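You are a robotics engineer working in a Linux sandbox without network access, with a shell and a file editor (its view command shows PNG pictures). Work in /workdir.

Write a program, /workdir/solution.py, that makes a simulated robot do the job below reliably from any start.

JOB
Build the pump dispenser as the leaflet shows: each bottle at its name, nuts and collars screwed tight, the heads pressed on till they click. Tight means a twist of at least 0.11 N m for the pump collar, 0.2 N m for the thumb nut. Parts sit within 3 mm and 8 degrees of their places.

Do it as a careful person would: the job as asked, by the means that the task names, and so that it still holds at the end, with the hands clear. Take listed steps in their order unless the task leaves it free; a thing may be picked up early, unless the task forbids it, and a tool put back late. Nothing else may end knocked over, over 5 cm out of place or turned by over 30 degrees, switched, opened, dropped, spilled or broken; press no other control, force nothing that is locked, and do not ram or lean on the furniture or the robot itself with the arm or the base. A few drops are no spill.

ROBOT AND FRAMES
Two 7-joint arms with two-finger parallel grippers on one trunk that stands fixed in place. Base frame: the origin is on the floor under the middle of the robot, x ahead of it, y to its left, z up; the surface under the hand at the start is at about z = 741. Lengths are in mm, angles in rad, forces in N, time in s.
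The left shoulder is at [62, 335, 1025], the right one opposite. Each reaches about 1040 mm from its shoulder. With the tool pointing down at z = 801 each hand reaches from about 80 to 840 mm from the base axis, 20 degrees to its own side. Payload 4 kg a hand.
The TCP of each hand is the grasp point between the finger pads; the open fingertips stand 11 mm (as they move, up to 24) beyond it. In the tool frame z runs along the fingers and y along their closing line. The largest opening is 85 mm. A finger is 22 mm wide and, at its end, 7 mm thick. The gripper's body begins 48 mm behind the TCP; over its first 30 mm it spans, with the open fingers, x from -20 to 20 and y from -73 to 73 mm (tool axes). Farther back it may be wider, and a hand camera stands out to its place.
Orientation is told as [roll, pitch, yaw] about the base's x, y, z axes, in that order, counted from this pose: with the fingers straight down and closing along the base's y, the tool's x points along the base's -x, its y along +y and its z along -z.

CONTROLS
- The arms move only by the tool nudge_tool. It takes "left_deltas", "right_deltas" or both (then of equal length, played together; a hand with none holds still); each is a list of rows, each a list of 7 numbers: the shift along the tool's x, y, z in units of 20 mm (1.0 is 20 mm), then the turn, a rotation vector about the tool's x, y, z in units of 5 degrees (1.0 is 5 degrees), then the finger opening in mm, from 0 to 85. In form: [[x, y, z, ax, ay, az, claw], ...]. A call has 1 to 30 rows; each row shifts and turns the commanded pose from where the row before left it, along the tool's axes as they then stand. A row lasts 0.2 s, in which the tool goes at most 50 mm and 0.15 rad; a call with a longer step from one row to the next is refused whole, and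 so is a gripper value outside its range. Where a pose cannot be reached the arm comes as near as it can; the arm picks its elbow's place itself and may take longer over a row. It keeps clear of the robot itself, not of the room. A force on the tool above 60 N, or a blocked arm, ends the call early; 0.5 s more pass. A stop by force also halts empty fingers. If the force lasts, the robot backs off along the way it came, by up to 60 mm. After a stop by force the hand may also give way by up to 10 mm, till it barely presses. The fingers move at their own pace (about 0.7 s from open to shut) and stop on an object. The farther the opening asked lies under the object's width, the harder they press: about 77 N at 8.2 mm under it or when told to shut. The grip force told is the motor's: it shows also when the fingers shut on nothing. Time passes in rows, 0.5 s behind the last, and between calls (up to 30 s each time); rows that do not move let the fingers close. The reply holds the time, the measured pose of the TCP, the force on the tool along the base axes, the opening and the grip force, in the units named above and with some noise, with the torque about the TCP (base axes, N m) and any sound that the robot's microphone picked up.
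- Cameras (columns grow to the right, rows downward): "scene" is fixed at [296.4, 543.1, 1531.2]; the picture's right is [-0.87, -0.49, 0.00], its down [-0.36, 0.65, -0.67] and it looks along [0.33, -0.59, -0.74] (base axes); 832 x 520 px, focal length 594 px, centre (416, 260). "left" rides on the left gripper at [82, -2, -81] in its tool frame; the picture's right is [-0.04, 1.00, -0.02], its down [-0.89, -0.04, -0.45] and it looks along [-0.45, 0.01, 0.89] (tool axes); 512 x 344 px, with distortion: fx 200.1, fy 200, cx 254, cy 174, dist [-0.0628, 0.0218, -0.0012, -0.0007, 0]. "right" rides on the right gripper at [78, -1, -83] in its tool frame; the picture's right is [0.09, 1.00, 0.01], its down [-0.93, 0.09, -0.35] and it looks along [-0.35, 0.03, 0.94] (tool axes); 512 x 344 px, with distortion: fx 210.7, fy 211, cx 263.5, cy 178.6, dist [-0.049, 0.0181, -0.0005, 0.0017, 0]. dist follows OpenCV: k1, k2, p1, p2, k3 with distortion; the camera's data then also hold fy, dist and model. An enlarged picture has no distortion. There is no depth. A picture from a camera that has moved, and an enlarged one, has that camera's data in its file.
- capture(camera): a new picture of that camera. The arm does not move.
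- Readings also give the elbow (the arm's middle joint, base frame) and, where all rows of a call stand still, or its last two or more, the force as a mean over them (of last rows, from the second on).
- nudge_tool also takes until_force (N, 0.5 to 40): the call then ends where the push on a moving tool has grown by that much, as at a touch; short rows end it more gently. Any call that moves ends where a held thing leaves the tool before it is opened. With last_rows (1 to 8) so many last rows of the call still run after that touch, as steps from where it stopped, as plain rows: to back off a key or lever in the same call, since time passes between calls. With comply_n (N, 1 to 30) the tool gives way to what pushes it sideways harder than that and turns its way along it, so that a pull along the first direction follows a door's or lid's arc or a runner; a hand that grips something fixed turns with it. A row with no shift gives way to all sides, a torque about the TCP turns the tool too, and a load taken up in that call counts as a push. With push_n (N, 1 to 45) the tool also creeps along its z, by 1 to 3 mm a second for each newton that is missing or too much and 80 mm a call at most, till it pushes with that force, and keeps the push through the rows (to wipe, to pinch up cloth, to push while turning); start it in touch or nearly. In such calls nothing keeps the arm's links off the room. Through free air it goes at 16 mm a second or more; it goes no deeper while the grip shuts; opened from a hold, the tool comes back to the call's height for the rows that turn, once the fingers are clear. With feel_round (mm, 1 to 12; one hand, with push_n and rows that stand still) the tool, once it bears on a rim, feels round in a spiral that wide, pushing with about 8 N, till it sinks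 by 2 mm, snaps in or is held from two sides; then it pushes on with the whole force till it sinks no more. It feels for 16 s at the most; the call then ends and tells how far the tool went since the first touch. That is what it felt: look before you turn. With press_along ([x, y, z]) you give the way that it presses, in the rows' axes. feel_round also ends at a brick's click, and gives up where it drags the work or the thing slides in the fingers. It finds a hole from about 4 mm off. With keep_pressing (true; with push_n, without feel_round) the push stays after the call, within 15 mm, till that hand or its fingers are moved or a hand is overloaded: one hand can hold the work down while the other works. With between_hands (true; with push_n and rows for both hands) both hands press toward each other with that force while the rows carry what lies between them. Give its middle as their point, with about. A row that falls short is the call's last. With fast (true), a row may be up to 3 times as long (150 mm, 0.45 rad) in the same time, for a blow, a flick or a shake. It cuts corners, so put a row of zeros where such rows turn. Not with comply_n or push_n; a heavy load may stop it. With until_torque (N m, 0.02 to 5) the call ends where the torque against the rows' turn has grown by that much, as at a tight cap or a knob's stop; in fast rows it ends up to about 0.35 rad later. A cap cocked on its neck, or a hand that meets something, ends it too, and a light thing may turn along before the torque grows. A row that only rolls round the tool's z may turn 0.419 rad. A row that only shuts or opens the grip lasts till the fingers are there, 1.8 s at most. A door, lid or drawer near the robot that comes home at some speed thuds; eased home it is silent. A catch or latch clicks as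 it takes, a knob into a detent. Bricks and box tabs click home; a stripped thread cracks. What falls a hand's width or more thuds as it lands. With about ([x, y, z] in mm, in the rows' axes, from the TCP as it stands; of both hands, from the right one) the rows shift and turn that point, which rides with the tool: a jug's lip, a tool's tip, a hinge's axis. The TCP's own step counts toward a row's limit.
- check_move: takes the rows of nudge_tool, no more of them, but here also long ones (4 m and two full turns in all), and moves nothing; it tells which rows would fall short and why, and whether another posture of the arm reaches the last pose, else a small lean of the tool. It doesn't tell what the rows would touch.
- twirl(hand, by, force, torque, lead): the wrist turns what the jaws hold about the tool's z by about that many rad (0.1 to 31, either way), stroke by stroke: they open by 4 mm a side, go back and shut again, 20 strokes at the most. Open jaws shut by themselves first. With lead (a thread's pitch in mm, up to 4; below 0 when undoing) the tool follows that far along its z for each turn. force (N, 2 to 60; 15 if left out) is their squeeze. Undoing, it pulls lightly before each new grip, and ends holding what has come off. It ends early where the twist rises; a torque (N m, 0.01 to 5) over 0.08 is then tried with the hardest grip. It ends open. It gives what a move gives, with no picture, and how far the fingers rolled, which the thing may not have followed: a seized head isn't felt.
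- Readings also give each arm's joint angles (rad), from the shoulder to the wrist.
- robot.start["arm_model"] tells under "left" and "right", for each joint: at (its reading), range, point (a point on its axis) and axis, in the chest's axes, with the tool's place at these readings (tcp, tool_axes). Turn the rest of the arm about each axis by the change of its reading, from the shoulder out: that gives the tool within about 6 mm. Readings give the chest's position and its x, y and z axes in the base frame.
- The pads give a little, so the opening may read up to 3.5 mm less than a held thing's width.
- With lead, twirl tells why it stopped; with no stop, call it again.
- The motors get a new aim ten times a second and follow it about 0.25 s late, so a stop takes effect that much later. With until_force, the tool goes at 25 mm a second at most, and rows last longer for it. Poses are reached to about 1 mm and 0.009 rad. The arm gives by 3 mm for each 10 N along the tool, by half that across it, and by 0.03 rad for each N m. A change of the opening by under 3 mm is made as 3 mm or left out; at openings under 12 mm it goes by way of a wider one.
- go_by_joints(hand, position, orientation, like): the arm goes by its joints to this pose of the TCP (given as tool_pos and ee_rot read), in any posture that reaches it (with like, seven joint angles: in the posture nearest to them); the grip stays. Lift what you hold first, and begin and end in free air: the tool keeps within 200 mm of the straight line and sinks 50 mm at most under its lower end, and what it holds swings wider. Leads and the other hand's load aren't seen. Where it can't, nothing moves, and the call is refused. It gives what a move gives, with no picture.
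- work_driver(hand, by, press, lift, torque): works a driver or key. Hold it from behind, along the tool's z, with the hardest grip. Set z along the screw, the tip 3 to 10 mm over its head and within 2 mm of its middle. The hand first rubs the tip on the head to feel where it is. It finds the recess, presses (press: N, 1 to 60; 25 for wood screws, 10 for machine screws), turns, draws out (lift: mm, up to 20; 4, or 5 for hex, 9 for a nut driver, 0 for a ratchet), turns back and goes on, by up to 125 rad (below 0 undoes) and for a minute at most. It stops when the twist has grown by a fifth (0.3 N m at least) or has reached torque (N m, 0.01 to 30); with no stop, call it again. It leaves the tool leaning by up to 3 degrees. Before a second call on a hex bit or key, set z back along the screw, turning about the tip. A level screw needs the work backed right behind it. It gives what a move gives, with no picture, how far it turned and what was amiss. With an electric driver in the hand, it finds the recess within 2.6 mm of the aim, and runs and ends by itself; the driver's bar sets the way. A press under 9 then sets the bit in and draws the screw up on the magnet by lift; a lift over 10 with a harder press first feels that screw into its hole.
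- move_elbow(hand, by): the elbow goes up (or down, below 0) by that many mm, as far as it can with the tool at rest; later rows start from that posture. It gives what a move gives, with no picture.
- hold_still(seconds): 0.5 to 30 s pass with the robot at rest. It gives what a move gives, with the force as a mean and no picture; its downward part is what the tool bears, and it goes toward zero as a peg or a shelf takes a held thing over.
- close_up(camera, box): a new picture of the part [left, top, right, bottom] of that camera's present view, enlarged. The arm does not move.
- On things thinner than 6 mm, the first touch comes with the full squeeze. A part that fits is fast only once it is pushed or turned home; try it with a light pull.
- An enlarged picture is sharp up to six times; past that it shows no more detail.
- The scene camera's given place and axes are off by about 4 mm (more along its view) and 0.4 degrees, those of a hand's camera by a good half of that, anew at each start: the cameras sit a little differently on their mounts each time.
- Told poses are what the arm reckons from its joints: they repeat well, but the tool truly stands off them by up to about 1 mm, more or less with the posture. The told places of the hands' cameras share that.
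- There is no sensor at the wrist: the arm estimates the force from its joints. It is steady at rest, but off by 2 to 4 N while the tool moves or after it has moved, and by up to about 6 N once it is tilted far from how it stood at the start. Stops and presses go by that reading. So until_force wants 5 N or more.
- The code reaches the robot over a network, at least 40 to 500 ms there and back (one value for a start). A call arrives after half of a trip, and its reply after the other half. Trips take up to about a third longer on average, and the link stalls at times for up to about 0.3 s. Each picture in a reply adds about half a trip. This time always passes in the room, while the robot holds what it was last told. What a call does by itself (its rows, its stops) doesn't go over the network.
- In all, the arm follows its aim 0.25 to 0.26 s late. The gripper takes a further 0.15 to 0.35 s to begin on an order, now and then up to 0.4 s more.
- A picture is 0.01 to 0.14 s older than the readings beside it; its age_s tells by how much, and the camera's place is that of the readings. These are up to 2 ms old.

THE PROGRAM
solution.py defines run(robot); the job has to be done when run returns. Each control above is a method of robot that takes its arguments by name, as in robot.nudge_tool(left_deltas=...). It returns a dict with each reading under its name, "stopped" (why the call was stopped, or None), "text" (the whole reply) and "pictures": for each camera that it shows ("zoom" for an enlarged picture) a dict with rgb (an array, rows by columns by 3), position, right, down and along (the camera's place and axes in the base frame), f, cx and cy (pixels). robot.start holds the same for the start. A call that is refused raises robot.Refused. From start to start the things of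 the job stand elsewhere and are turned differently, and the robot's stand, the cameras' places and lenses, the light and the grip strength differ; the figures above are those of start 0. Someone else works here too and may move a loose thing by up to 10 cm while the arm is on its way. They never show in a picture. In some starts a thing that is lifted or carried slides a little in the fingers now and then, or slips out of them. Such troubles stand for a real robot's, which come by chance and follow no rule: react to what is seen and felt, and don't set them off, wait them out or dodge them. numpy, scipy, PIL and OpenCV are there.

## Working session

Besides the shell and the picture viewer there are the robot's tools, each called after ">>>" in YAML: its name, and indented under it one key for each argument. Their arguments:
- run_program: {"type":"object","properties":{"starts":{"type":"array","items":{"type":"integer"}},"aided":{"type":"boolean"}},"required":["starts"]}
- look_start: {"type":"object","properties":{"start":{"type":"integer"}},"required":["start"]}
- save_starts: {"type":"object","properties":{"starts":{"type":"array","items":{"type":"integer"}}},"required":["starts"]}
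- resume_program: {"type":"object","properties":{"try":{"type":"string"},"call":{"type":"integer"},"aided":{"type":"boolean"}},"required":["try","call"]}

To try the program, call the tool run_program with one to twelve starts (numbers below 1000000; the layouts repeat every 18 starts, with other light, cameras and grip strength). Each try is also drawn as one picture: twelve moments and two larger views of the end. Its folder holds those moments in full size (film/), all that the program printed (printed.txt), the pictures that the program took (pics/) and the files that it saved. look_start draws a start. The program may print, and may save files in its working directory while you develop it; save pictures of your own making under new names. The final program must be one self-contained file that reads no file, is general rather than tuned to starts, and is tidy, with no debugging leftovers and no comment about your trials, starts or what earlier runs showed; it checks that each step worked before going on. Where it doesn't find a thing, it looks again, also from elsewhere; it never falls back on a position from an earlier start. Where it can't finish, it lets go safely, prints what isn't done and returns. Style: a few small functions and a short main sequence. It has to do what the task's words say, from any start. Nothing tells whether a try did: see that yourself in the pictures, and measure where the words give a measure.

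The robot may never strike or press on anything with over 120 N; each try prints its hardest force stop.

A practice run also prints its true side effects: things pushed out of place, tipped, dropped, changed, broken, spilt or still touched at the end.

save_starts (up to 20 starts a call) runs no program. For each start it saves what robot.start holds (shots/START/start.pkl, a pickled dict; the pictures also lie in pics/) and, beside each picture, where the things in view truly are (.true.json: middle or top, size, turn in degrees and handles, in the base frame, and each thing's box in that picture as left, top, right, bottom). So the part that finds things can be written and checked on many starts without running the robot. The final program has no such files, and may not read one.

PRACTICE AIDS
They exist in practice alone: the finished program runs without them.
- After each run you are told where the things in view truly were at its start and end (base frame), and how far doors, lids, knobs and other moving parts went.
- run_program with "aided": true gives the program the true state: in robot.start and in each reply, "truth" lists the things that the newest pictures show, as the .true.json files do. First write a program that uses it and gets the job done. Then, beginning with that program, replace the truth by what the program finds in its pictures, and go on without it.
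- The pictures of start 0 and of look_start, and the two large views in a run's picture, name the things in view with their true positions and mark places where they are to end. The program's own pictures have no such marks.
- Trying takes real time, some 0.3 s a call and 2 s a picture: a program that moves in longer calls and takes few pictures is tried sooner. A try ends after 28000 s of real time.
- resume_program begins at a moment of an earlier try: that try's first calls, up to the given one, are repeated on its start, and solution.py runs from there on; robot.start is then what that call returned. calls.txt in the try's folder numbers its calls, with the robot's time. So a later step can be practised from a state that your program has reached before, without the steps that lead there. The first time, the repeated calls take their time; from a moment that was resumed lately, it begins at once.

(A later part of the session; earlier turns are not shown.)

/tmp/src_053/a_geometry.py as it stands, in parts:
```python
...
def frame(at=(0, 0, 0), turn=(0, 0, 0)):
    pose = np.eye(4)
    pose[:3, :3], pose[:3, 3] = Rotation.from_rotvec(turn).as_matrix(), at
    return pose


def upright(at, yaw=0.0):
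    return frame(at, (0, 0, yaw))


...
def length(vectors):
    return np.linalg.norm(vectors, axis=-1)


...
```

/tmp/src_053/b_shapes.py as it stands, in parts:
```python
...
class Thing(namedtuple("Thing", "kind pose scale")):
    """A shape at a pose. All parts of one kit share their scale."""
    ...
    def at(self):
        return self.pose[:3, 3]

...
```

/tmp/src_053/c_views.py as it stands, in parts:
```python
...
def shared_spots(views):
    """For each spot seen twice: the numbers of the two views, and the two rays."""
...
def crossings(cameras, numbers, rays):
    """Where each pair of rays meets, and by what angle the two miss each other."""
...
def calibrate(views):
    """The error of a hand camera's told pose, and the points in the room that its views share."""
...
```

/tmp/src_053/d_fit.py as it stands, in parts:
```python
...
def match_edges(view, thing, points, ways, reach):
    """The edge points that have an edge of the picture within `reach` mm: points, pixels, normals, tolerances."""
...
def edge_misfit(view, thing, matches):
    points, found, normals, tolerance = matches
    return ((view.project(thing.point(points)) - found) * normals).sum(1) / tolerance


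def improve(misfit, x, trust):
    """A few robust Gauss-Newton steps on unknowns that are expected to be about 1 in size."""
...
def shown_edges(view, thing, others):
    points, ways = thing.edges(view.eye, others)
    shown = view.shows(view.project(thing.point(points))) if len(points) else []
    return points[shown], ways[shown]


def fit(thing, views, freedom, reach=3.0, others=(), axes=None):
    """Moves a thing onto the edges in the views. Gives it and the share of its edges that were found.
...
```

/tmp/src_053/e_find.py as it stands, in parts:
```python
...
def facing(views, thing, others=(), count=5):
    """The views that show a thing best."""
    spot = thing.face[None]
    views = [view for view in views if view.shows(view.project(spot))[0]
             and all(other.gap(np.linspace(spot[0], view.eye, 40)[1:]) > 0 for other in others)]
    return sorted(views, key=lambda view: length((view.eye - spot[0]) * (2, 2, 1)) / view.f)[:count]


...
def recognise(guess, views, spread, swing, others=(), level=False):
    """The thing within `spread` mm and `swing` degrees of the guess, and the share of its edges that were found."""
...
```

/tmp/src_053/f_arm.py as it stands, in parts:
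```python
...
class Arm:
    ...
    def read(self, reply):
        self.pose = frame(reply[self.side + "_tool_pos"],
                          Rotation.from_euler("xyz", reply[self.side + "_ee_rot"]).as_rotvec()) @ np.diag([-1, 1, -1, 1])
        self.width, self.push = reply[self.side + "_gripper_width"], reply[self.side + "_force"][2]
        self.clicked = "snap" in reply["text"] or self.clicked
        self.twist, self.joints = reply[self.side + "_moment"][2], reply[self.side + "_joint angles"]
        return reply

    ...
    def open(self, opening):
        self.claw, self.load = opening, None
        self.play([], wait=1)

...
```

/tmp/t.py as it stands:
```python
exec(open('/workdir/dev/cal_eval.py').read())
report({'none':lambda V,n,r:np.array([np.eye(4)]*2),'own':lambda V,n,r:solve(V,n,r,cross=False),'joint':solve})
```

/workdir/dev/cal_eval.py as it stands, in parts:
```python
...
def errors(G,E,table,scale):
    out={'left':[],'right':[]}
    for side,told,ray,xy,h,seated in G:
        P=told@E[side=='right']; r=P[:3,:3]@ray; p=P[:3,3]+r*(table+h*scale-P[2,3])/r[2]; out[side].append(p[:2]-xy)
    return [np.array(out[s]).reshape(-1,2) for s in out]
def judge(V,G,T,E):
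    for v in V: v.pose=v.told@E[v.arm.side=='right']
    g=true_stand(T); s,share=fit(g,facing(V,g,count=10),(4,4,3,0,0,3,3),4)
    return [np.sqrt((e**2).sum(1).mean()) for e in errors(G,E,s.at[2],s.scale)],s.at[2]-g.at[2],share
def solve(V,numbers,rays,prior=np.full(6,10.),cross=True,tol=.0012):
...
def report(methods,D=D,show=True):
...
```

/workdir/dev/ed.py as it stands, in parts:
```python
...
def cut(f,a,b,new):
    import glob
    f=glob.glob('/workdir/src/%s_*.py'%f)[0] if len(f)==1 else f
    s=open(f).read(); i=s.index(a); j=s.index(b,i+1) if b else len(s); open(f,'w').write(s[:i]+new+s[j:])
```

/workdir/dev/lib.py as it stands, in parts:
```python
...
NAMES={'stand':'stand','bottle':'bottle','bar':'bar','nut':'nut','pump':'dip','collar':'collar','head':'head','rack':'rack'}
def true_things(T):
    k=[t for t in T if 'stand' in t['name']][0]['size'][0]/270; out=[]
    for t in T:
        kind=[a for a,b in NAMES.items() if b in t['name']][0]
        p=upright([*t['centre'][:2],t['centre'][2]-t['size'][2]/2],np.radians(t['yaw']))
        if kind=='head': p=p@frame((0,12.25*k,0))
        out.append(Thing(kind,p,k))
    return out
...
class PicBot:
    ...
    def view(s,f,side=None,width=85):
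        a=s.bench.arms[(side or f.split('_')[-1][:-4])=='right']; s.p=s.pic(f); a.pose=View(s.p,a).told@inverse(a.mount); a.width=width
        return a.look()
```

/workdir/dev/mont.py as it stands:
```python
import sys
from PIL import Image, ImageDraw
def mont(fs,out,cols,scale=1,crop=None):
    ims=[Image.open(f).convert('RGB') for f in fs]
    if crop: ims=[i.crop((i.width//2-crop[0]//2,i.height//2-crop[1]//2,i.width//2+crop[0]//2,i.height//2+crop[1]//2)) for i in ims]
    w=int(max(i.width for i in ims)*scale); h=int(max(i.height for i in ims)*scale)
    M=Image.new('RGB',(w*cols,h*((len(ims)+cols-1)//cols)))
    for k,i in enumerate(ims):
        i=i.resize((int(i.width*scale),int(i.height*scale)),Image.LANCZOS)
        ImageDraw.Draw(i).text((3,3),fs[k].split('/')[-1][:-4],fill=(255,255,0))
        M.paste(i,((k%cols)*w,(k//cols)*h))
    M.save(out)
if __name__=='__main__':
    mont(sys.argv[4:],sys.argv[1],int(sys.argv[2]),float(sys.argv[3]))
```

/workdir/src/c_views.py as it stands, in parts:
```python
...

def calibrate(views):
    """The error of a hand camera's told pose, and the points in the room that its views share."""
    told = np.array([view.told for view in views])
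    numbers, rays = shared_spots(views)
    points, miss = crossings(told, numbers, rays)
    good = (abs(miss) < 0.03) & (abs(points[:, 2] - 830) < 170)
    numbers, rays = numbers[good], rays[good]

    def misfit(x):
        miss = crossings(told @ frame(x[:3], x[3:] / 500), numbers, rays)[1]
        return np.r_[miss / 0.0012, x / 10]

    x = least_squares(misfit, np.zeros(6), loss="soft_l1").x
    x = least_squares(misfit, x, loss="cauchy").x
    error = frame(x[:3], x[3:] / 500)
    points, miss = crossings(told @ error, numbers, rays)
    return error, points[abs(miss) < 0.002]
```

```bash
cd /workdir; sed -i "s/E\[side=='right'\]/E[int(side=='right')]/; s/E\[v.arm.side=='right'\]/E[int(v.arm.side=='right')]/" dev/cal_eval.py; time python3 /tmp/t.py
```

```text
   30 | 2.0 3.2 z+3.2 0.44 | 1.1 0.9 z-0.6 0.65 | 1.1 0.7 z-0.7 0.66
   33 | 2.2 1.3 z-2.9 0.51 | 0.7 0.7 z+0.2 0.63 | 0.5 0.4 z+0.1 0.71
   42 | 2.1 2.4 z+3.7 0.64 | 1.4 2.5 z+0.1 0.64 | 1.3 1.9 z+1.1 0.72
   43 | 3.6 2.3 z+0.6 0.32 | 1.1 0.8 z-1.6 0.66 | 0.9 0.9 z-1.3 0.69
   44 | 0.8 3.2 z+0.8 0.50 | 0.5 0.8 z+0.3 0.78 | 0.5 0.5 z+0.2 0.79
   45 | 2.2 2.4 z-2.0 0.56 | 0.7 1.2 z-0.2 0.71 | 0.6 0.9 z+0.6 0.73
   46 | 2.4 1.8 z-5.4 0.66 | 0.8 0.7 z-0.4 0.74 | 0.8 0.5 z+0.0 0.75
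   47 | 3.3 3.0 z+0.2 0.44 | 0.6 2.0 z+1.1 0.74 | 0.7 1.3 z+1.4 0.77
   49 | 2.9 1.6 z+1.2 0.47 | 0.5 0.9 z+0.4 0.71 | 0.5 1.0 z-0.4 0.74
   50 | 4.5 2.5 z-3.2 0.40 | 0.6 0.7 z-0.1 0.69 | 0.7 0.6 z-0.6 0.70
   54 | 1.5 1.9 z+1.5 0.62 | 1.0 0.7 z-0.3 0.77 | 0.8 0.9 z-0.3 0.77
   55 | 0.9 1.1 z-2.3 0.53 | 0.7 1.0 z-0.9 0.68 | 0.6 0.8 z-0.7 0.75
   56 | 1.2 4.1 z-4.2 0.41 | 1.0 1.9 z-2.7 0.58 | 1.3 1.0 z-2.0 0.63
   59 | 1.7 2.3 z+0.4 0.51 | 0.8 0.8 z-0.7 0.72 | 0.8 0.8 z-0.5 0.72
   52 | 3.6 3.0 z-2.6 0.64 | 0.9 1.0 z-1.2 0.70 | 1.1 0.9 z-1.3 0.76
   53 | 1.1 3.6 z+2.0 0.54 | 1.5 1.5 z-0.8 0.72 | 1.6 1.3 z-0.5 0.73
   56 | 0.9 4.3 z-4.0 0.43 | 0.9 2.0 z-3.7 0.57 | 1.1 1.5 z-3.0 0.61
   57 | 1.7 1.5 z+2.3 0.53 | 0.6 2.0 z+1.7 0.69 | 0.7 1.3 z+1.8 0.74
   58 | 2.3 1.9 z+1.0 0.49 | 1.0 0.9 z+1.4 0.75 | 0.6 1.0 z+0.7 0.78
   74 | 1.7 1.9 z-0.5 0.54 | 0.6 0.6 z-0.8 0.67 | 0.6 0.6 z-1.4 0.72
 1002 | 3.8 2.9 z-0.6 0.41 | 1.1 1.4 z+1.3 0.73 | 1.0 1.0 z+1.5 0.78
 1003 | 3.7 3.1 z+0.2 0.39 | 0.8 0.8 z-1.1 0.69 | 0.6 0.9 z-1.1 0.72
 1005 | 1.0 1.2 z+1.2 0.56 | 0.8 1.1 z-0.7 0.73 | 0.7 0.7 z-0.9 0.75
 1006 | 1.8 2.9 z-1.0 0.36 | 0.8 0.5 z-0.8 0.72 | 0.7 0.5 z-0.9 0.72
 1008 | 3.9 2.7 z-1.2 0.42 | 0.9 0.8 z-0.6 0.75 | 0.7 0.8 z-0.8 0.76
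 1011 | 2.8 1.5 z-1.3 0.53 | 0.9 0.6 z+0.3 0.74 | 0.8 0.6 z+0.4 0.76
 1012 | 3.0 2.1 z-1.3 0.47 | 0.6 0.7 z-0.1 0.74 | 0.7 0.8 z+0.0 0.74
 1013 | 2.8 0.9 z-1.1 0.50 | 1.1 0.8 z-0.2 0.75 | 1.0 0.7 z-0.2 0.77
 1014 | 2.3 2.6 z-1.4 0.47 | 0.9 0.5 z-0.5 0.79 | 0.8 0.5 z-0.6 0.79
 1015 | 1.9 3.8 z+0.5 0.46 | 1.3 1.3 z+1.1 0.62 | 0.7 1.0 z+1.2 0.79
 1016 | 2.1 1.3 z+1.1 0.58 | 0.8 0.8 z-0.7 0.77 | 0.7 1.0 z-0.8 0.77
 1017 | 2.1 2.4 z+4.8 0.50 | 1.5 1.0 z-2.1 0.64 | 1.5 1.0 z-2.1 0.65
 1018 | 0.9 3.0 z+1.3 0.46 | 1.1 0.8 z-1.3 0.74 | 1.0 0.8 z-0.9 0.78
 1019 | 3.4 2.1 z-1.0 0.39 | 0.6 1.8 z-0.9 0.73 | 0.5 1.1 z-0.7 0.77
 1020 | 2.3 2.8 z+3.3 0.52 | 1.2 1.8 z-0.6 0.64 | 0.7 0.7 z-0.2 0.71
 1021 | 0.7 2.3 z-0.4 0.52 | 1.2 0.5 z-0.7 0.61 | 0.8 0.8 z-0.8 0.68
 1022 | 2.4 2.3 z+0.7 0.56 | 1.5 2.5 z-1.2 0.65 | 2.1 2.0 z-0.9 0.76
 1023 | 0.9 1.0 z-0.6 0.70 | 1.0 0.7 z+0.5 0.75 | 1.0 0.6 z+0.9 0.74
none rms 2.48 worst [3.9 4.1 4.3 4.5] z -0.18+-2.21 share 0.500
own rms 1.11 worst [2.  2.  2.5 2.5] z -0.45+-1.06 share 0.701
joint rms 0.94 worst [1.6 1.9 2.  2.1] z -0.35+-1.02 share 0.735
real	1m17.382s
user	2m12.079s
sys	0m1.391s
```

```bash
cd /workdir; export OMP_NUM_THREADS=1 OPENBLAS_NUM_THREADS=1; cat > /tmp/t.py <<'EOF'
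exec(open('/workdir/dev/cal_eval.py').read())
P=np.array([1.5,1.5,3,1.5,1.5,1.5])
report({'joint':solve,'p1':lambda V,n,r:solve(V,n,r,P),'p.5':lambda V,n,r:solve(V,n,r,P/2),'p.25':lambda V,n,r:solve(V,n,r,P/4),'tol2':lambda V,n,r:solve(V,n,r,P,tol=.002),'tol.7':lambda V,n,r:solve(V,n,r,P/2,tol=.0007)},show=False)
EOF
cat > /tmp/t2.py <<'EOF'
exec(open('/workdir/dev/cal_eval.py').read())
def edges(V,E,things,trust=.2,prior=(1,1,2,1,1,1)):
    own=[int(v.arm.side=='right') for v in V]
    def setv(x):
        F=[E[i]@frame(y[:3],y[3:]/500) for i,y in enumerate(x[:12].reshape(2,6)*prior)]
        for v,o in zip(V,own): v.pose=v.told@F[o]
        return F
    setv(np.zeros(12))
    s=fit(things[0],facing(V,things[0],count=10),(4,4,3,0,0,3,3),4)[0]
    things=[s]+[recognise(Thing(t.kind,upright((*t.at[:2],s.at[2]),t.yaw),s.scale),facing(V,t),2,4,level=True)[0] for t in things[1:] if facing(V,t)]
    def var(x):
        return [Thing(t.kind,upright(t.at+(3*y[0],3*y[1],3*x[12]),t.yaw+.03*y[2]),t.scale*(1+x[13]/100)) for t,y in zip(things,x[14:].reshape(-1,3))]
    x=np.zeros(14+3*len(things))
    ed=[(i,v,*shown_edges(v,t,[o for o in things if o is not t and length(o.at-t.at)<250])) for i,t in enumerate(things) for v in facing(V,t,count=10 if i==0 else 8)]
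    ed=[e for e in ed if len(e[2])>12]
    for reach in (2.5,1.5,1):
        setv(x); T=var(x); M=[(i,v,match_edges(v,T[i],p,w,reach)) for i,v,p,w in ed]
        def mis(x):
            setv(x); T=var(x); return np.concatenate([edge_misfit(v,T[i],m) for i,v,m in M])
        x=improve(mis,x,trust)
    return np.array(setv(x))
cur={}
_load=load
def load(d):
    r=_load(d); cur['T']=r[2]; return r
def tt(kinds):
    T=true_things([t for t in cur['T'] if 'rest' not in t['name'] and any(b in t['name'] for b in NAMES.values())]); return [t for t in T if t.kind=='stand'][:1]+[t for t in T if t.kind in kinds]
report({'joint':solve,'stand':lambda V,n,r:edges(V,solve(V,n,r),tt(())),'all':lambda V,n,r:edges(V,solve(V,n,r),tt(('bottle','nut','collar')))},show=False)
EOF
(python3 /tmp/t.py > /tmp/o1 2>&1 &) ; time python3 /tmp/t2.py; sleep 5; cat /tmp/o1
```

```text
joint rms 0.94 worst [1.6 1.9 2.  2.1] z -0.35+-1.02 share 0.735
stand rms 1.13 worst [2.2 2.4 2.6 2.8] z 0.04+-1.00 share 0.748
all rms 0.96 worst [1.6 1.7 1.8 2. ] z -0.14+-0.79 share 0.741
joint rms 0.94 worst [1.6 1.9 2.  2.1] z -0.35+-1.02 share 0.735
p1 rms 0.94 worst [1.6 1.8 1.9 2. ] z -0.35+-1.02 share 0.735
p.5 rms 0.93 worst [1.5 1.8 1.9 2. ] z -0.35+-1.02 share 0.735
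p.25 rms 0.94 worst [1.5 1.8 1.9 2.2] z -0.36+-1.04 share 0.734
tol2 rms 0.94 worst [1.6 1.7 1.9 1.9] z -0.33+-1.01 share 0.734
tol.7 rms 0.95 worst [1.6 1.8 2.  2.4] z -0.35+-1.02 share 0.735
real	1m27.623s
user	1m26.674s
sys	0m0.200s
```

```bash
cd /workdir; cat > /tmp/e.py <<'EOF'
exec(open('dev/ed.py').read())
cut('c','def calibrate(views):','    return error, points[abs(miss) < 0.002]\n','''def calibrate(arms, views):
    """Finds the errors of the hand cameras' told poses. Gives the points in the room that the views share."""
    told, owners = np.array([view.told for view in views]), [arms.index(view.arm) for view in views]
    numbers, rays = shared_spots(views)
    points, miss = crossings(told, numbers, rays)
    good = (abs(miss) < 0.03) & (abs(points[:, 2] - 830) < 170)
    numbers, rays = numbers[good], rays[good]

    def errors(x):
        return np.array([frame(shift, turn / 500) for shift, turn in x.reshape(2, 2, 3)])

    def misfit(x):
        return np.r_[crossings(told @ errors(x)[owners], numbers, rays)[1] / 0.0015, x / 2]

    x = least_squares(misfit, np.zeros(12), loss="soft_l1").x
    x = least_squares(misfit, x, loss="cauchy").x
    for arm, error in zip(arms, errors(x)):
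        arm.mount_error = error
    points, miss = crossings(np.array([view.pose for view in views]), numbers, rays)
''')
EOF
cat dev/ed.py; for s in 1019 1022 1015; do echo == $s; grep -v "find\|twirl" runs/053_start$s/log.txt | grep -B12 -m1 Trouble | cut -c1-150; done;  grep -E "TRUTH|suspects|Trouble" runs/053_start1015/log.txt | cut -c1-190
```

```text
def sub(f,a,b):
    import glob
    f=glob.glob('/workdir/src/%s_*.py'%f)[0] if len(f)==1 else f
    s=open(f).read(); assert s.count(a)==1,(f,a,s.count(a)); open(f,'w').write(s.replace(a,b))
def cut(f,a,b,new):
    import glob
    f=glob.glob('/workdir/src/%s_*.py'%f)[0] if len(f)==1 else f
    s=open(f).read(); i=s.index(a); j=s.index(b,i+1) if b else len(s); open(f,'w').write(s[:i]+new+s[j:])
== 1019
 114  252.8    feel True off [-0.1 -0.1  5.2] push 0.6
 118  258.0    see bottle@[666.3 -13.8 749.5] y-100.7 l0.0 moved [-0.5  0.   0. ] -0.2 share 0.91
 118  258.0 FIT_PART bar 1 bar 0
 118  258.0 PICK_UP bar 1 left side-180 tilt0
 120  261.9    see bar@[480.  104.  746.9] y103.9 l0.2 moved [0.7 0.1 0.1] 0.1 share 0.98
 122  266.4    feel False off [-0.5 -0.1  0.5] push -0.1
 125  271.4    shut 40.3 at [479.4 103.9 769.9] roll 0.6
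 128  275.1 INSERT left bar 1 0 False
 130  278.0    hand bar shift [-0.4  0.3  0.3] turn [-0.  -0.   0.1] share 0.98
 130  278.0    hand bar shift [-0.4  0.3  0.4] turn [-0.  -0.   0.1] share 0.98
 130  278.0       true in tool [-0.3  0.2  9. ] yaw 0 tilt 0
 131  278.0    see stand@[683.6  56.5 734.6] y-98.1 l0.0 moved [5.6 7.6 0. ] 2.4 share 0.40
 131  278.0 PRINT Trouble: the stand is not where it was
== 1022
 178  338.3    hand bottle shift [ 0.1 -0.2  1. ] turn [-0.3 -3.9 -0.1] share 0.74
 178  338.3       true in tool [-14.9   1.3  48.7] yaw -53 tilt 5
 179  338.3    see stand@[647.8 -99.6 730.8] y-81.1 l0.0 moved [-0.1  0.4  0. ] 0.0 share 0.50
 181  341.9    feel True off [-0.5 -0.4 18.8] push 0.9
 184  360.9    nudges [+4 z875.9 F5] [+4 z875.9 F10]
 184  360.9    round ['the left tool went since the first touch: [-3.9, 0.8, -0.9]']
 187  364.3    nudges [-3 z874.9 F6]
 187  364.3 SET_DOWN left
 189  371.4    hand bottle shift [-0.3  0.  -0. ] turn [0.2 0.2 0. ] share 0.70
 189  371.4    hand bottle shift [-0.6  0.1  0.3] turn [0.2 0.3 0. ] share 0.69
 189  371.4       true in tool [-13.5   0.5  48.9] yaw -53 tilt 1
 192  376.7    feel False off [1.  0.  2.2] push 3.1
 194  379.3 PRINT Trouble: the bottle 3 does not go into its place
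== 1015
 276  806.3    hand pump shift [10.3  0.3  2.7] turn [ 0.  -5.2  0. ] share 0.57
 276  806.3       true in tool [-11.2   0.7  53.5] yaw 110 tilt 1
 277  806.3    see bar@[660.6 -78.1 840.2] y97.5 l0.0 moved [-1.2  0.5  0. ] -0.0 share 0.87
 278  806.3    see bottle@[654.  -21.3 749.7] y97.0 l0.0 moved [ 0.9 -0.2  0. ] -1.3 share 1.00
 282  816.8    feel False off [0.7 0.1 4.3] push 5.4
 286  821.7    see pump@[654.5 -21.1 771.7] y82.5 l0.0 moved [-0.2  0.1  0. ] 0.0 share 0.85
 286  821.7 FIT_PART pump 2 pump 0
 286  821.7 PICK_UP pump 2 right side75 tilt7
 288  825.9    see pump@[ 760.6 -370.6  747.8] y-82.4 l0.0 moved [-0.1  0.4  0. ] 0.0 share 0.81
 290  829.6    feel False off [ 0.6  0.2 -0.3] push 0.6
 293  833.3    shut 11.2 at [ 757.3 -370.1  870.3] roll -0.1
 296  836.3    ! nudge_tool stopped in row 4 (right hand): the held thing left the tool; the commanded pose is now the measured one []
 296  836.3 PRINT Trouble: the pump is no longer held
 296  836.3 PRINT Trouble: the pump is no longer held
 336  907.4    suspects 25s pump@[ 760.3 -370.3  747.8] y-82.4 l0.0 0.60 | pump@[ 646.6 -215.7  745.2] y-173.5 l87.1 0.28 | pump@[650.4 -97.8 768.5] y-73.1 l13.3 0.17 |
 342  947.3    suspects 15s pump@[ 760.5 -370.2  747.8] y-82.4 l0.0 0.37 |
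 348  974.2    suspects 23s pump@[ 671.6 -152.3  776. ] y-75.5 l9.1 0.43 | pump@[ 663.2 -212.2  751.9] y-170.2 l84.9 0.23 | pump@[ 695.6 -208.2  741.2] y3.3 l85.7 0.20 |
 354 1007.0    suspects 23s pump@[693.8 -27.1 754.4] y-90.2 l85.2 0.27 | pump@[697.6  -3.  749. ] y89.9 l89.7 0.25 | pump@[697.3  -1.4 751.1] y90.0 l83.2 0.25 |
 361 1045.5    suspects 12s pump@[257.9 -16.1 745.7] y-101.6 l92.9 0.28 | pump@[266.3  20.9 748.9] y-102.7 l93.7 0.26 |
 361 1045.5 PRINT Trouble: not to be seen: pump 2
 399 1125.9    suspects 30s pump@[ 760.4 -370.4  747.8] y-82.4 l0.0 0.69 | pump@[576.   83.2 751.3] y-92.7 l83.9 0.23 | pump@[662.3 -76.5 771.7] y-82.4 l0.0 0.13 |
 405 1165.8    suspects 12s pump@[ 760.6 -370.6  747.8] y-82.4 l0.0 0.37 |
 412 1192.8    suspects 21s pump@[660.1  51.5 753. ] y8.0 l88.4 0.33 | pump@[662.9  54.3 754.7] y11.0 l80.9 0.30 |
 419 1228.3    suspects 22s pump@[ 644.7 -120.5  851.3] y-81.1 l83.5 0.27 | pump@[ 678.8 -121.7  779. ] y-90.2 l12.2 0.27 | pump@[657.4 -95.7 765. ] y-89.1 l11.2 0.24 |
 425 1259.5    suspects 20s pump@[ 629.7 -125.6  774.1] y87.2 l86.5 0.25 | pump@[674.5 -80.4 766.8] y-85.1 l10.1 0.28 | pump@[ 680.1 -151.7  767.2] y-91.2 l13.5 0.25 |
 425 1259.5 PRINT Trouble: not to be seen: pump 2
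 463 1348.2    suspects 28s pump@[ 760.5 -370.3  747.8] y-82.4 l0.0 0.36 | pump@[575.7  83.1 755.5] y-95.4 l83.0 0.22 | pump@[576.1  86.1 743.3] y-91.0 l86.2 0.17 |
 469 1391.3    suspects 14s pump@[ 760.5 -370.4  747.8] y-82.4 l0.0 0.37 | pump@[ 735.6 -338.2  750. ] y77.2 l83.3 0.22 |
 476 1419.2    suspects 20s pump@[662.7  53.6 754.5] y9.7 l82.5 0.36 |
 484 1459.1    suspects 24s pump@[693.  -26.7 775.3] y105.5 l81.3 0.29 | pump@[700.  -82.7 772.4] y-84.7 l89.6 0.27 | pump@[ 669.3 -146.3  766.1] y-88.9 l8.9 0.31 |
 491 1498.4    suspects 21s pump@[ 684.9 -206.8  754. ] y9.8 l86.3 0.41 | pump@[ 676.  -200.9  756.7] y170.2 l72.7 0.30 | pump@[652.6 -66.5 765.4] y-82.6 l10.9 0.23 |
 491 1498.4 PRINT Trouble: not to be seen: pump 2
 529 1587.8    suspects 25s pump@[ 760.4 -370.5  747.8] y-82.4 l0.0 0.36 | pump@[575.8  86.5 741.7] y-90.3 l84.9 0.26 | pump@[882.1 627.8 745.6] y-106.9 l84.8 0.37 |
 535 1629.7    suspects 16s pump@[ 761.  -370.4  747.8] y-82.4 l0.0 0.69 | pump@[ 736.3 -351.5  750.6] y68.4 l82.9 0.28 |
 675 2061.6 TRUTH thumb nut [664.0, -193.0, 855.0] yaw -143.0 tilt 0
```

```bash
cd /workdir; grep -v "twirl" runs/053_start1019/log.txt | awk '$1>=131 && $1<=185' | cut -c1-150;  grep -v "find\|twirl" runs/053_start1022/log.txt | awk '$1>=140 && $1<=181' | cut -c1-150; ls runs/053_start1022/dbg | grep -E "^01[5-7]"
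```

```text
 131  278.0    see stand@[683.6  56.5 734.6] y-98.1 l0.0 moved [5.6 7.6 0. ] 2.4 share 0.40
 131  278.0 PRINT Trouble: the stand is not where it was
 131  278.0 WITHDRAW
 132  281.4 FIT_PART bar 1 bar 0
 132  281.4 SURVEY right
 151  321.5    find stand@[677.6  48.2 734.6] y-99.6 l0.0 0.43 |
 151  321.5    find cradle@[477.9 123.  734.6] y100.6 l0.0 0.77 |
 151  321.5    find cradle@[477.6 124.2 734.6] y100.5 l0.0 0.85 |
 151  321.5    find cradle@[477.3 125.7 734.6] y100.4 l0.0 0.83 |
 151  321.5    find cradle@[476.9 127.8 734.6] y100.4 l0.0 0.84 |
 151  321.5    find cradle@[476.8 128.4 734.6] y100.3 l0.0 0.83 |
 151  321.5    find cradle@[477.3 125.7 734.6] y100.3 l0.0 0.72 |
 151  321.5    find cradle@[477.8 122.9 734.6] y100.4 l0.0 0.75 |
 151  321.5    find cradle@[478.  121.8 734.6] y100.3 l0.0 0.68 |
 151  321.5    find cradle@[478.5 119.7 734.6] y100.4 l0.0 0.67 |
 151  321.5    find cradle@[479.  117.3 734.6] y100.0 l0.0 0.57 |
 151  321.5 SET_DOWN left
 154  358.2    hand bar shift [ 0.   0.2 -0.2] turn [-0.1 -0.   0. ] share 0.99
 154  358.2    hand bar shift [ 0.   0.2 -0.2] turn [-0.1 -0.   0. ] share 0.99
 154  358.2       true in tool [-0.5  0.4  8.9] yaw 0 tilt 0
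 156  363.7    feel True off [0.7 0.1 3.3] push -0.3
 158  366.8 PICK_UP bar 1 left side-180 tilt0
 160  368.8    see bar@[479.9 104.7 746.8] y103.7 l0.2 moved [-0.1  0.7 -0. ] -0.2 share 0.99
 162  373.0    feel False off [ 0.7  0.2 -0.4] push 0.8
 164  376.5    shut 40.3 at [480.1 104.2 769.7] roll 0.6
 167  380.4 INSERT left bar 1 0 False
 169  383.2    hand bar shift [0.5 0.1 0.1] turn [0.  0.1 0.1] share 0.99
 169  383.2    hand bar shift [0.5 0.1 0.1] turn [0.  0.1 0.1] share 0.99
 169  383.2       true in tool [-0.1  0.4  8.8] yaw 0 tilt 0
 170  383.2    see stand@[679.9  48.5 734.6] y-99.3 l0.0 moved [2.4 0.3 0. ] 0.3 share 0.50
 174  392.5    feel True off [ 0.4 -0.  32.4] push 0.1
 179  399.3    nudges [+4 z900.4 F4] [+4 z900.4 F9] [-3 z900.4 F6]
 179  399.3 INSERT left bar 1 0 True
 181  402.0    hand bar shift [-0.6 -0.1 -0.2] turn [0. 0. 0.] share 0.95
 181  402.0    hand bar shift [-0.6 -0.1 -0.2] turn [0. 0. 0.] share 0.96
 181  402.0       true in tool [-0.4 -0.3  8.6] yaw 0 tilt 0
 182  402.0    see stand@[682.2  48.3 734.6] y-99.6 l0.0 moved [ 2.2 -0.3  0. ] -0.3 share 0.64
 184  408.6    feel True off [ 0.3 -0.5 32.7] push -0.2
 140  271.2    nudges [+4 z874.5 F6] [+4 z874.5 F10]
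 140  271.2    round ['the left tool went since the first touch: [-1.1, -0.6, -12.3]']
 140  271.2    ! nudge_tool stopped in row 2 (left hand): it sank and bears again, or is held from two sides; the commanded pose is now the measured o
 144  275.7    see bottle@[ 647.8 -100.2  744. ] y101.1 l0.0 moved [1.7 1.4 0. ] 2.3 share 0.73
 144  275.7 FIT_PART bottle 3 bottle 60
 144  275.7 PICK_UP bottle 3 left side60 tilt15
 146  279.9    see bottle@[708.8 241.7 730.8] y-112.3 l0.0 moved [-0.6  0.3  0. ] -2.4 share 0.78
 148  283.4    feel False off [ 0.6 -0.7 -0. ] push 1.7
 150  286.1    shut 22.1 at [706.3 245.5 849.2] roll 0.7
 153  289.2 INSERT left bottle 3 60 False
 155  296.6    hand bottle shift [-0.6 -0.3  0. ] turn [ 0.1 -0.8 -0.1] share 0.52
 155  296.6    hand bottle shift [-1.4 -0.4 -1.5] turn [ 0.  -0.1  0. ] share 0.75
 155  296.6       true in tool [-11.2   0.3  50.2] yaw -53 tilt 1
 156  296.6    see stand@[648.  -99.9 730.8] y-81.1 l0.0 moved [0.2 0.4 0. ] 0.1 share 0.49
 160  302.7    feel True off [-0.7  0.5 20.2] push 0.7
 165  308.6    nudges [+4 z876.8 F4] [+4 z876.8 F9] [-3 z876.8 F5]
 165  308.6 INSERT left bottle 3 60 True
 167  310.4    hand bottle shift [0.  0.1 0.3] turn [-0.1 -0.4 -0.1] share 0.78
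 167  310.4    hand bottle shift [-0.1  0.1  0.4] turn [-0.1 -0.3 -0.1] share 0.78
 167  310.4       true in tool [-11.5   1.   50.2] yaw -53 tilt 0
 168  310.4    see stand@[ 647.9 -100.1  730.8] y-81.2 l0.0 moved [-0.1 -0.2  0. ] -0.0 share 0.47
 170  314.0    feel True off [-0.4 -0.1 20.4] push 1.1
 173  333.3    nudges [+4 z876.9 F5] [+4 z876.8 F10]
 173  333.3    round ['the left tool went since the first touch: [5.0, -1.5, -1.9]']
 176  336.4    nudges [-3 z874.8 F5]
 176  336.4 INSERT left bottle 3 60 True
 178  338.3    hand bottle shift [-0.4  0.4  0.1] turn [-0.3 -0.2 -0.1] share 0.39
 178  338.3    hand bottle shift [ 0.1 -0.2  1. ] turn [-0.3 -3.9 -0.1] share 0.74
 178  338.3       true in tool [-14.9   1.3  48.7] yaw -53 tilt 5
 179  338.3    see stand@[647.8 -99.6 730.8] y-81.1 l0.0 moved [-0.1  0.4  0. ] 0.0 share 0.50
 181  341.9    feel True off [-0.5 -0.4 18.8] push 0.9
0155_hand_bottle.jpg
0155_slid_bottle.jpg
0156_see_stand.jpg
0167_hand_bottle.jpg
0167_slid_bottle.jpg
0168_see_stand.jpg
0178_hand_bottle.jpg
0178_slid_bottle.jpg
0179_see_stand.jpg
```

```bash
cd /workdir; python3 dev/mont.py /tmp/a.png 3 1 runs/053_start1019/dbg/0131* runs/053_start1019/dbg/0170* runs/053_start1019/dbg/0182* runs/053_start1022/dbg/0155_slid* runs/053_start1022/dbg/0156* runs/053_start1022/dbg/0144*; for d in runs/053_*; do echo $d $(grep -E "INSERT.*True" $d/log.txt | grep -v head | awk '{print $5}' | tr '\n' ' ') "|" $(grep "see stand" $d/log.txt | awk '{print $NF}' | tr '\n' ' '); done; grep -v "find\|twirl" runs/053_start1022/log.txt | awk '$1<=140' | grep -E "stand|feel|INSERT|round" | cut -c1-150
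```

```text
runs/053_start1012 collar | 0.92 0.82 0.68 0.71 0.58 0.66
runs/053_start1013 bottle collar | 0.76 0.78 0.80 0.71 0.71 0.70 0.83
runs/053_start1014 | 0.92 0.91 0.82 0.80 0.69 0.76
runs/053_start1015 | 0.91 0.88 0.75 0.80 0.56 0.83
runs/053_start1016 collar | 0.96 0.91 0.85 0.79 0.71 0.72
runs/053_start1017 | 0.80 0.75 0.70 0.52 0.48 0.62
runs/053_start1018 bar collar | 0.87 0.87 0.70 0.66 0.75 0.79 0.80
runs/053_start1019 bar bar | 0.82 0.86 0.73 0.74 0.45 0.40 0.50 0.64 0.57
runs/053_start1020 bar bar | 0.53 0.55 0.71 0.69 0.67 0.39 0.37 0.52 0.53 0.55 0.76
runs/053_start1021 bar | 0.78 0.79 0.71 0.65 0.56 0.62 0.60
runs/053_start1022 bottle bottle bottle nut | 0.50 0.64 0.70 0.66 0.65 0.49 0.47 0.50 0.67 0.68
runs/053_start1023 | 0.82 0.79 0.70 0.63 0.58 0.72
  46  122.8    feel False off [0.1 0.6 0.8] push -0.4
  57  137.9    feel True off [-0.7  0.   2.8] push 1.3
  63  150.9    feel False off [-0.1 -0.1  0.5] push 1.0
  71  161.7    feel False off [1.1 0.  3. ] push 4.2
  76  174.1    see stand@[ 738.8 -148.2  730.8] y-102.3 l0.0 moved [1.9 1.3 0. ] 0.1 share 0.50
  78  178.0    feel False off [ 1.  -0.   1.3] push 0.6
  88  195.4    see stand@[ 648.  -100.5  730.8] y-81.1 l0.0 moved [0.4 0.2 0. ] 0.4 share 0.64
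  92  202.8    feel False off [ 0.1 -0.5 -0.1] push 0.6
  98  209.5 INSERT left bottle 1 -60 False
 101  213.0    see stand@[ 648.1 -100.4  730.8] y-81.2 l0.0 moved [0.1 0.1 0. ] -0.1 share 0.70
 104  218.5    feel True off [-0.2 -0.4  5. ] push 1.6
 112  230.2    feel False off [ 0.3 -0.2  0.6] push 1.2
 118  236.9 INSERT left bottle 2 0 False
 121  243.7    see stand@[ 647.9 -100.7  730.8] y-81.3 l0.0 moved [-0.1 -0.5  0. ] -0.1 share 0.66
 125  249.8    feel True off [-0.3  0.1 17.5] push 0.6
 130  255.4 INSERT left bottle 2 0 True
 133  257.2    see stand@[ 648.  -100.6  730.8] y-81.3 l0.0 moved [0.1 0.1 0. ] 0.0 share 0.65
 137  263.5    feel True off [-1.1  0.3 17.4] push 0.8
 140  271.2    round ['the left tool went since the first touch: [-1.1, -0.6, -12.3]']
```

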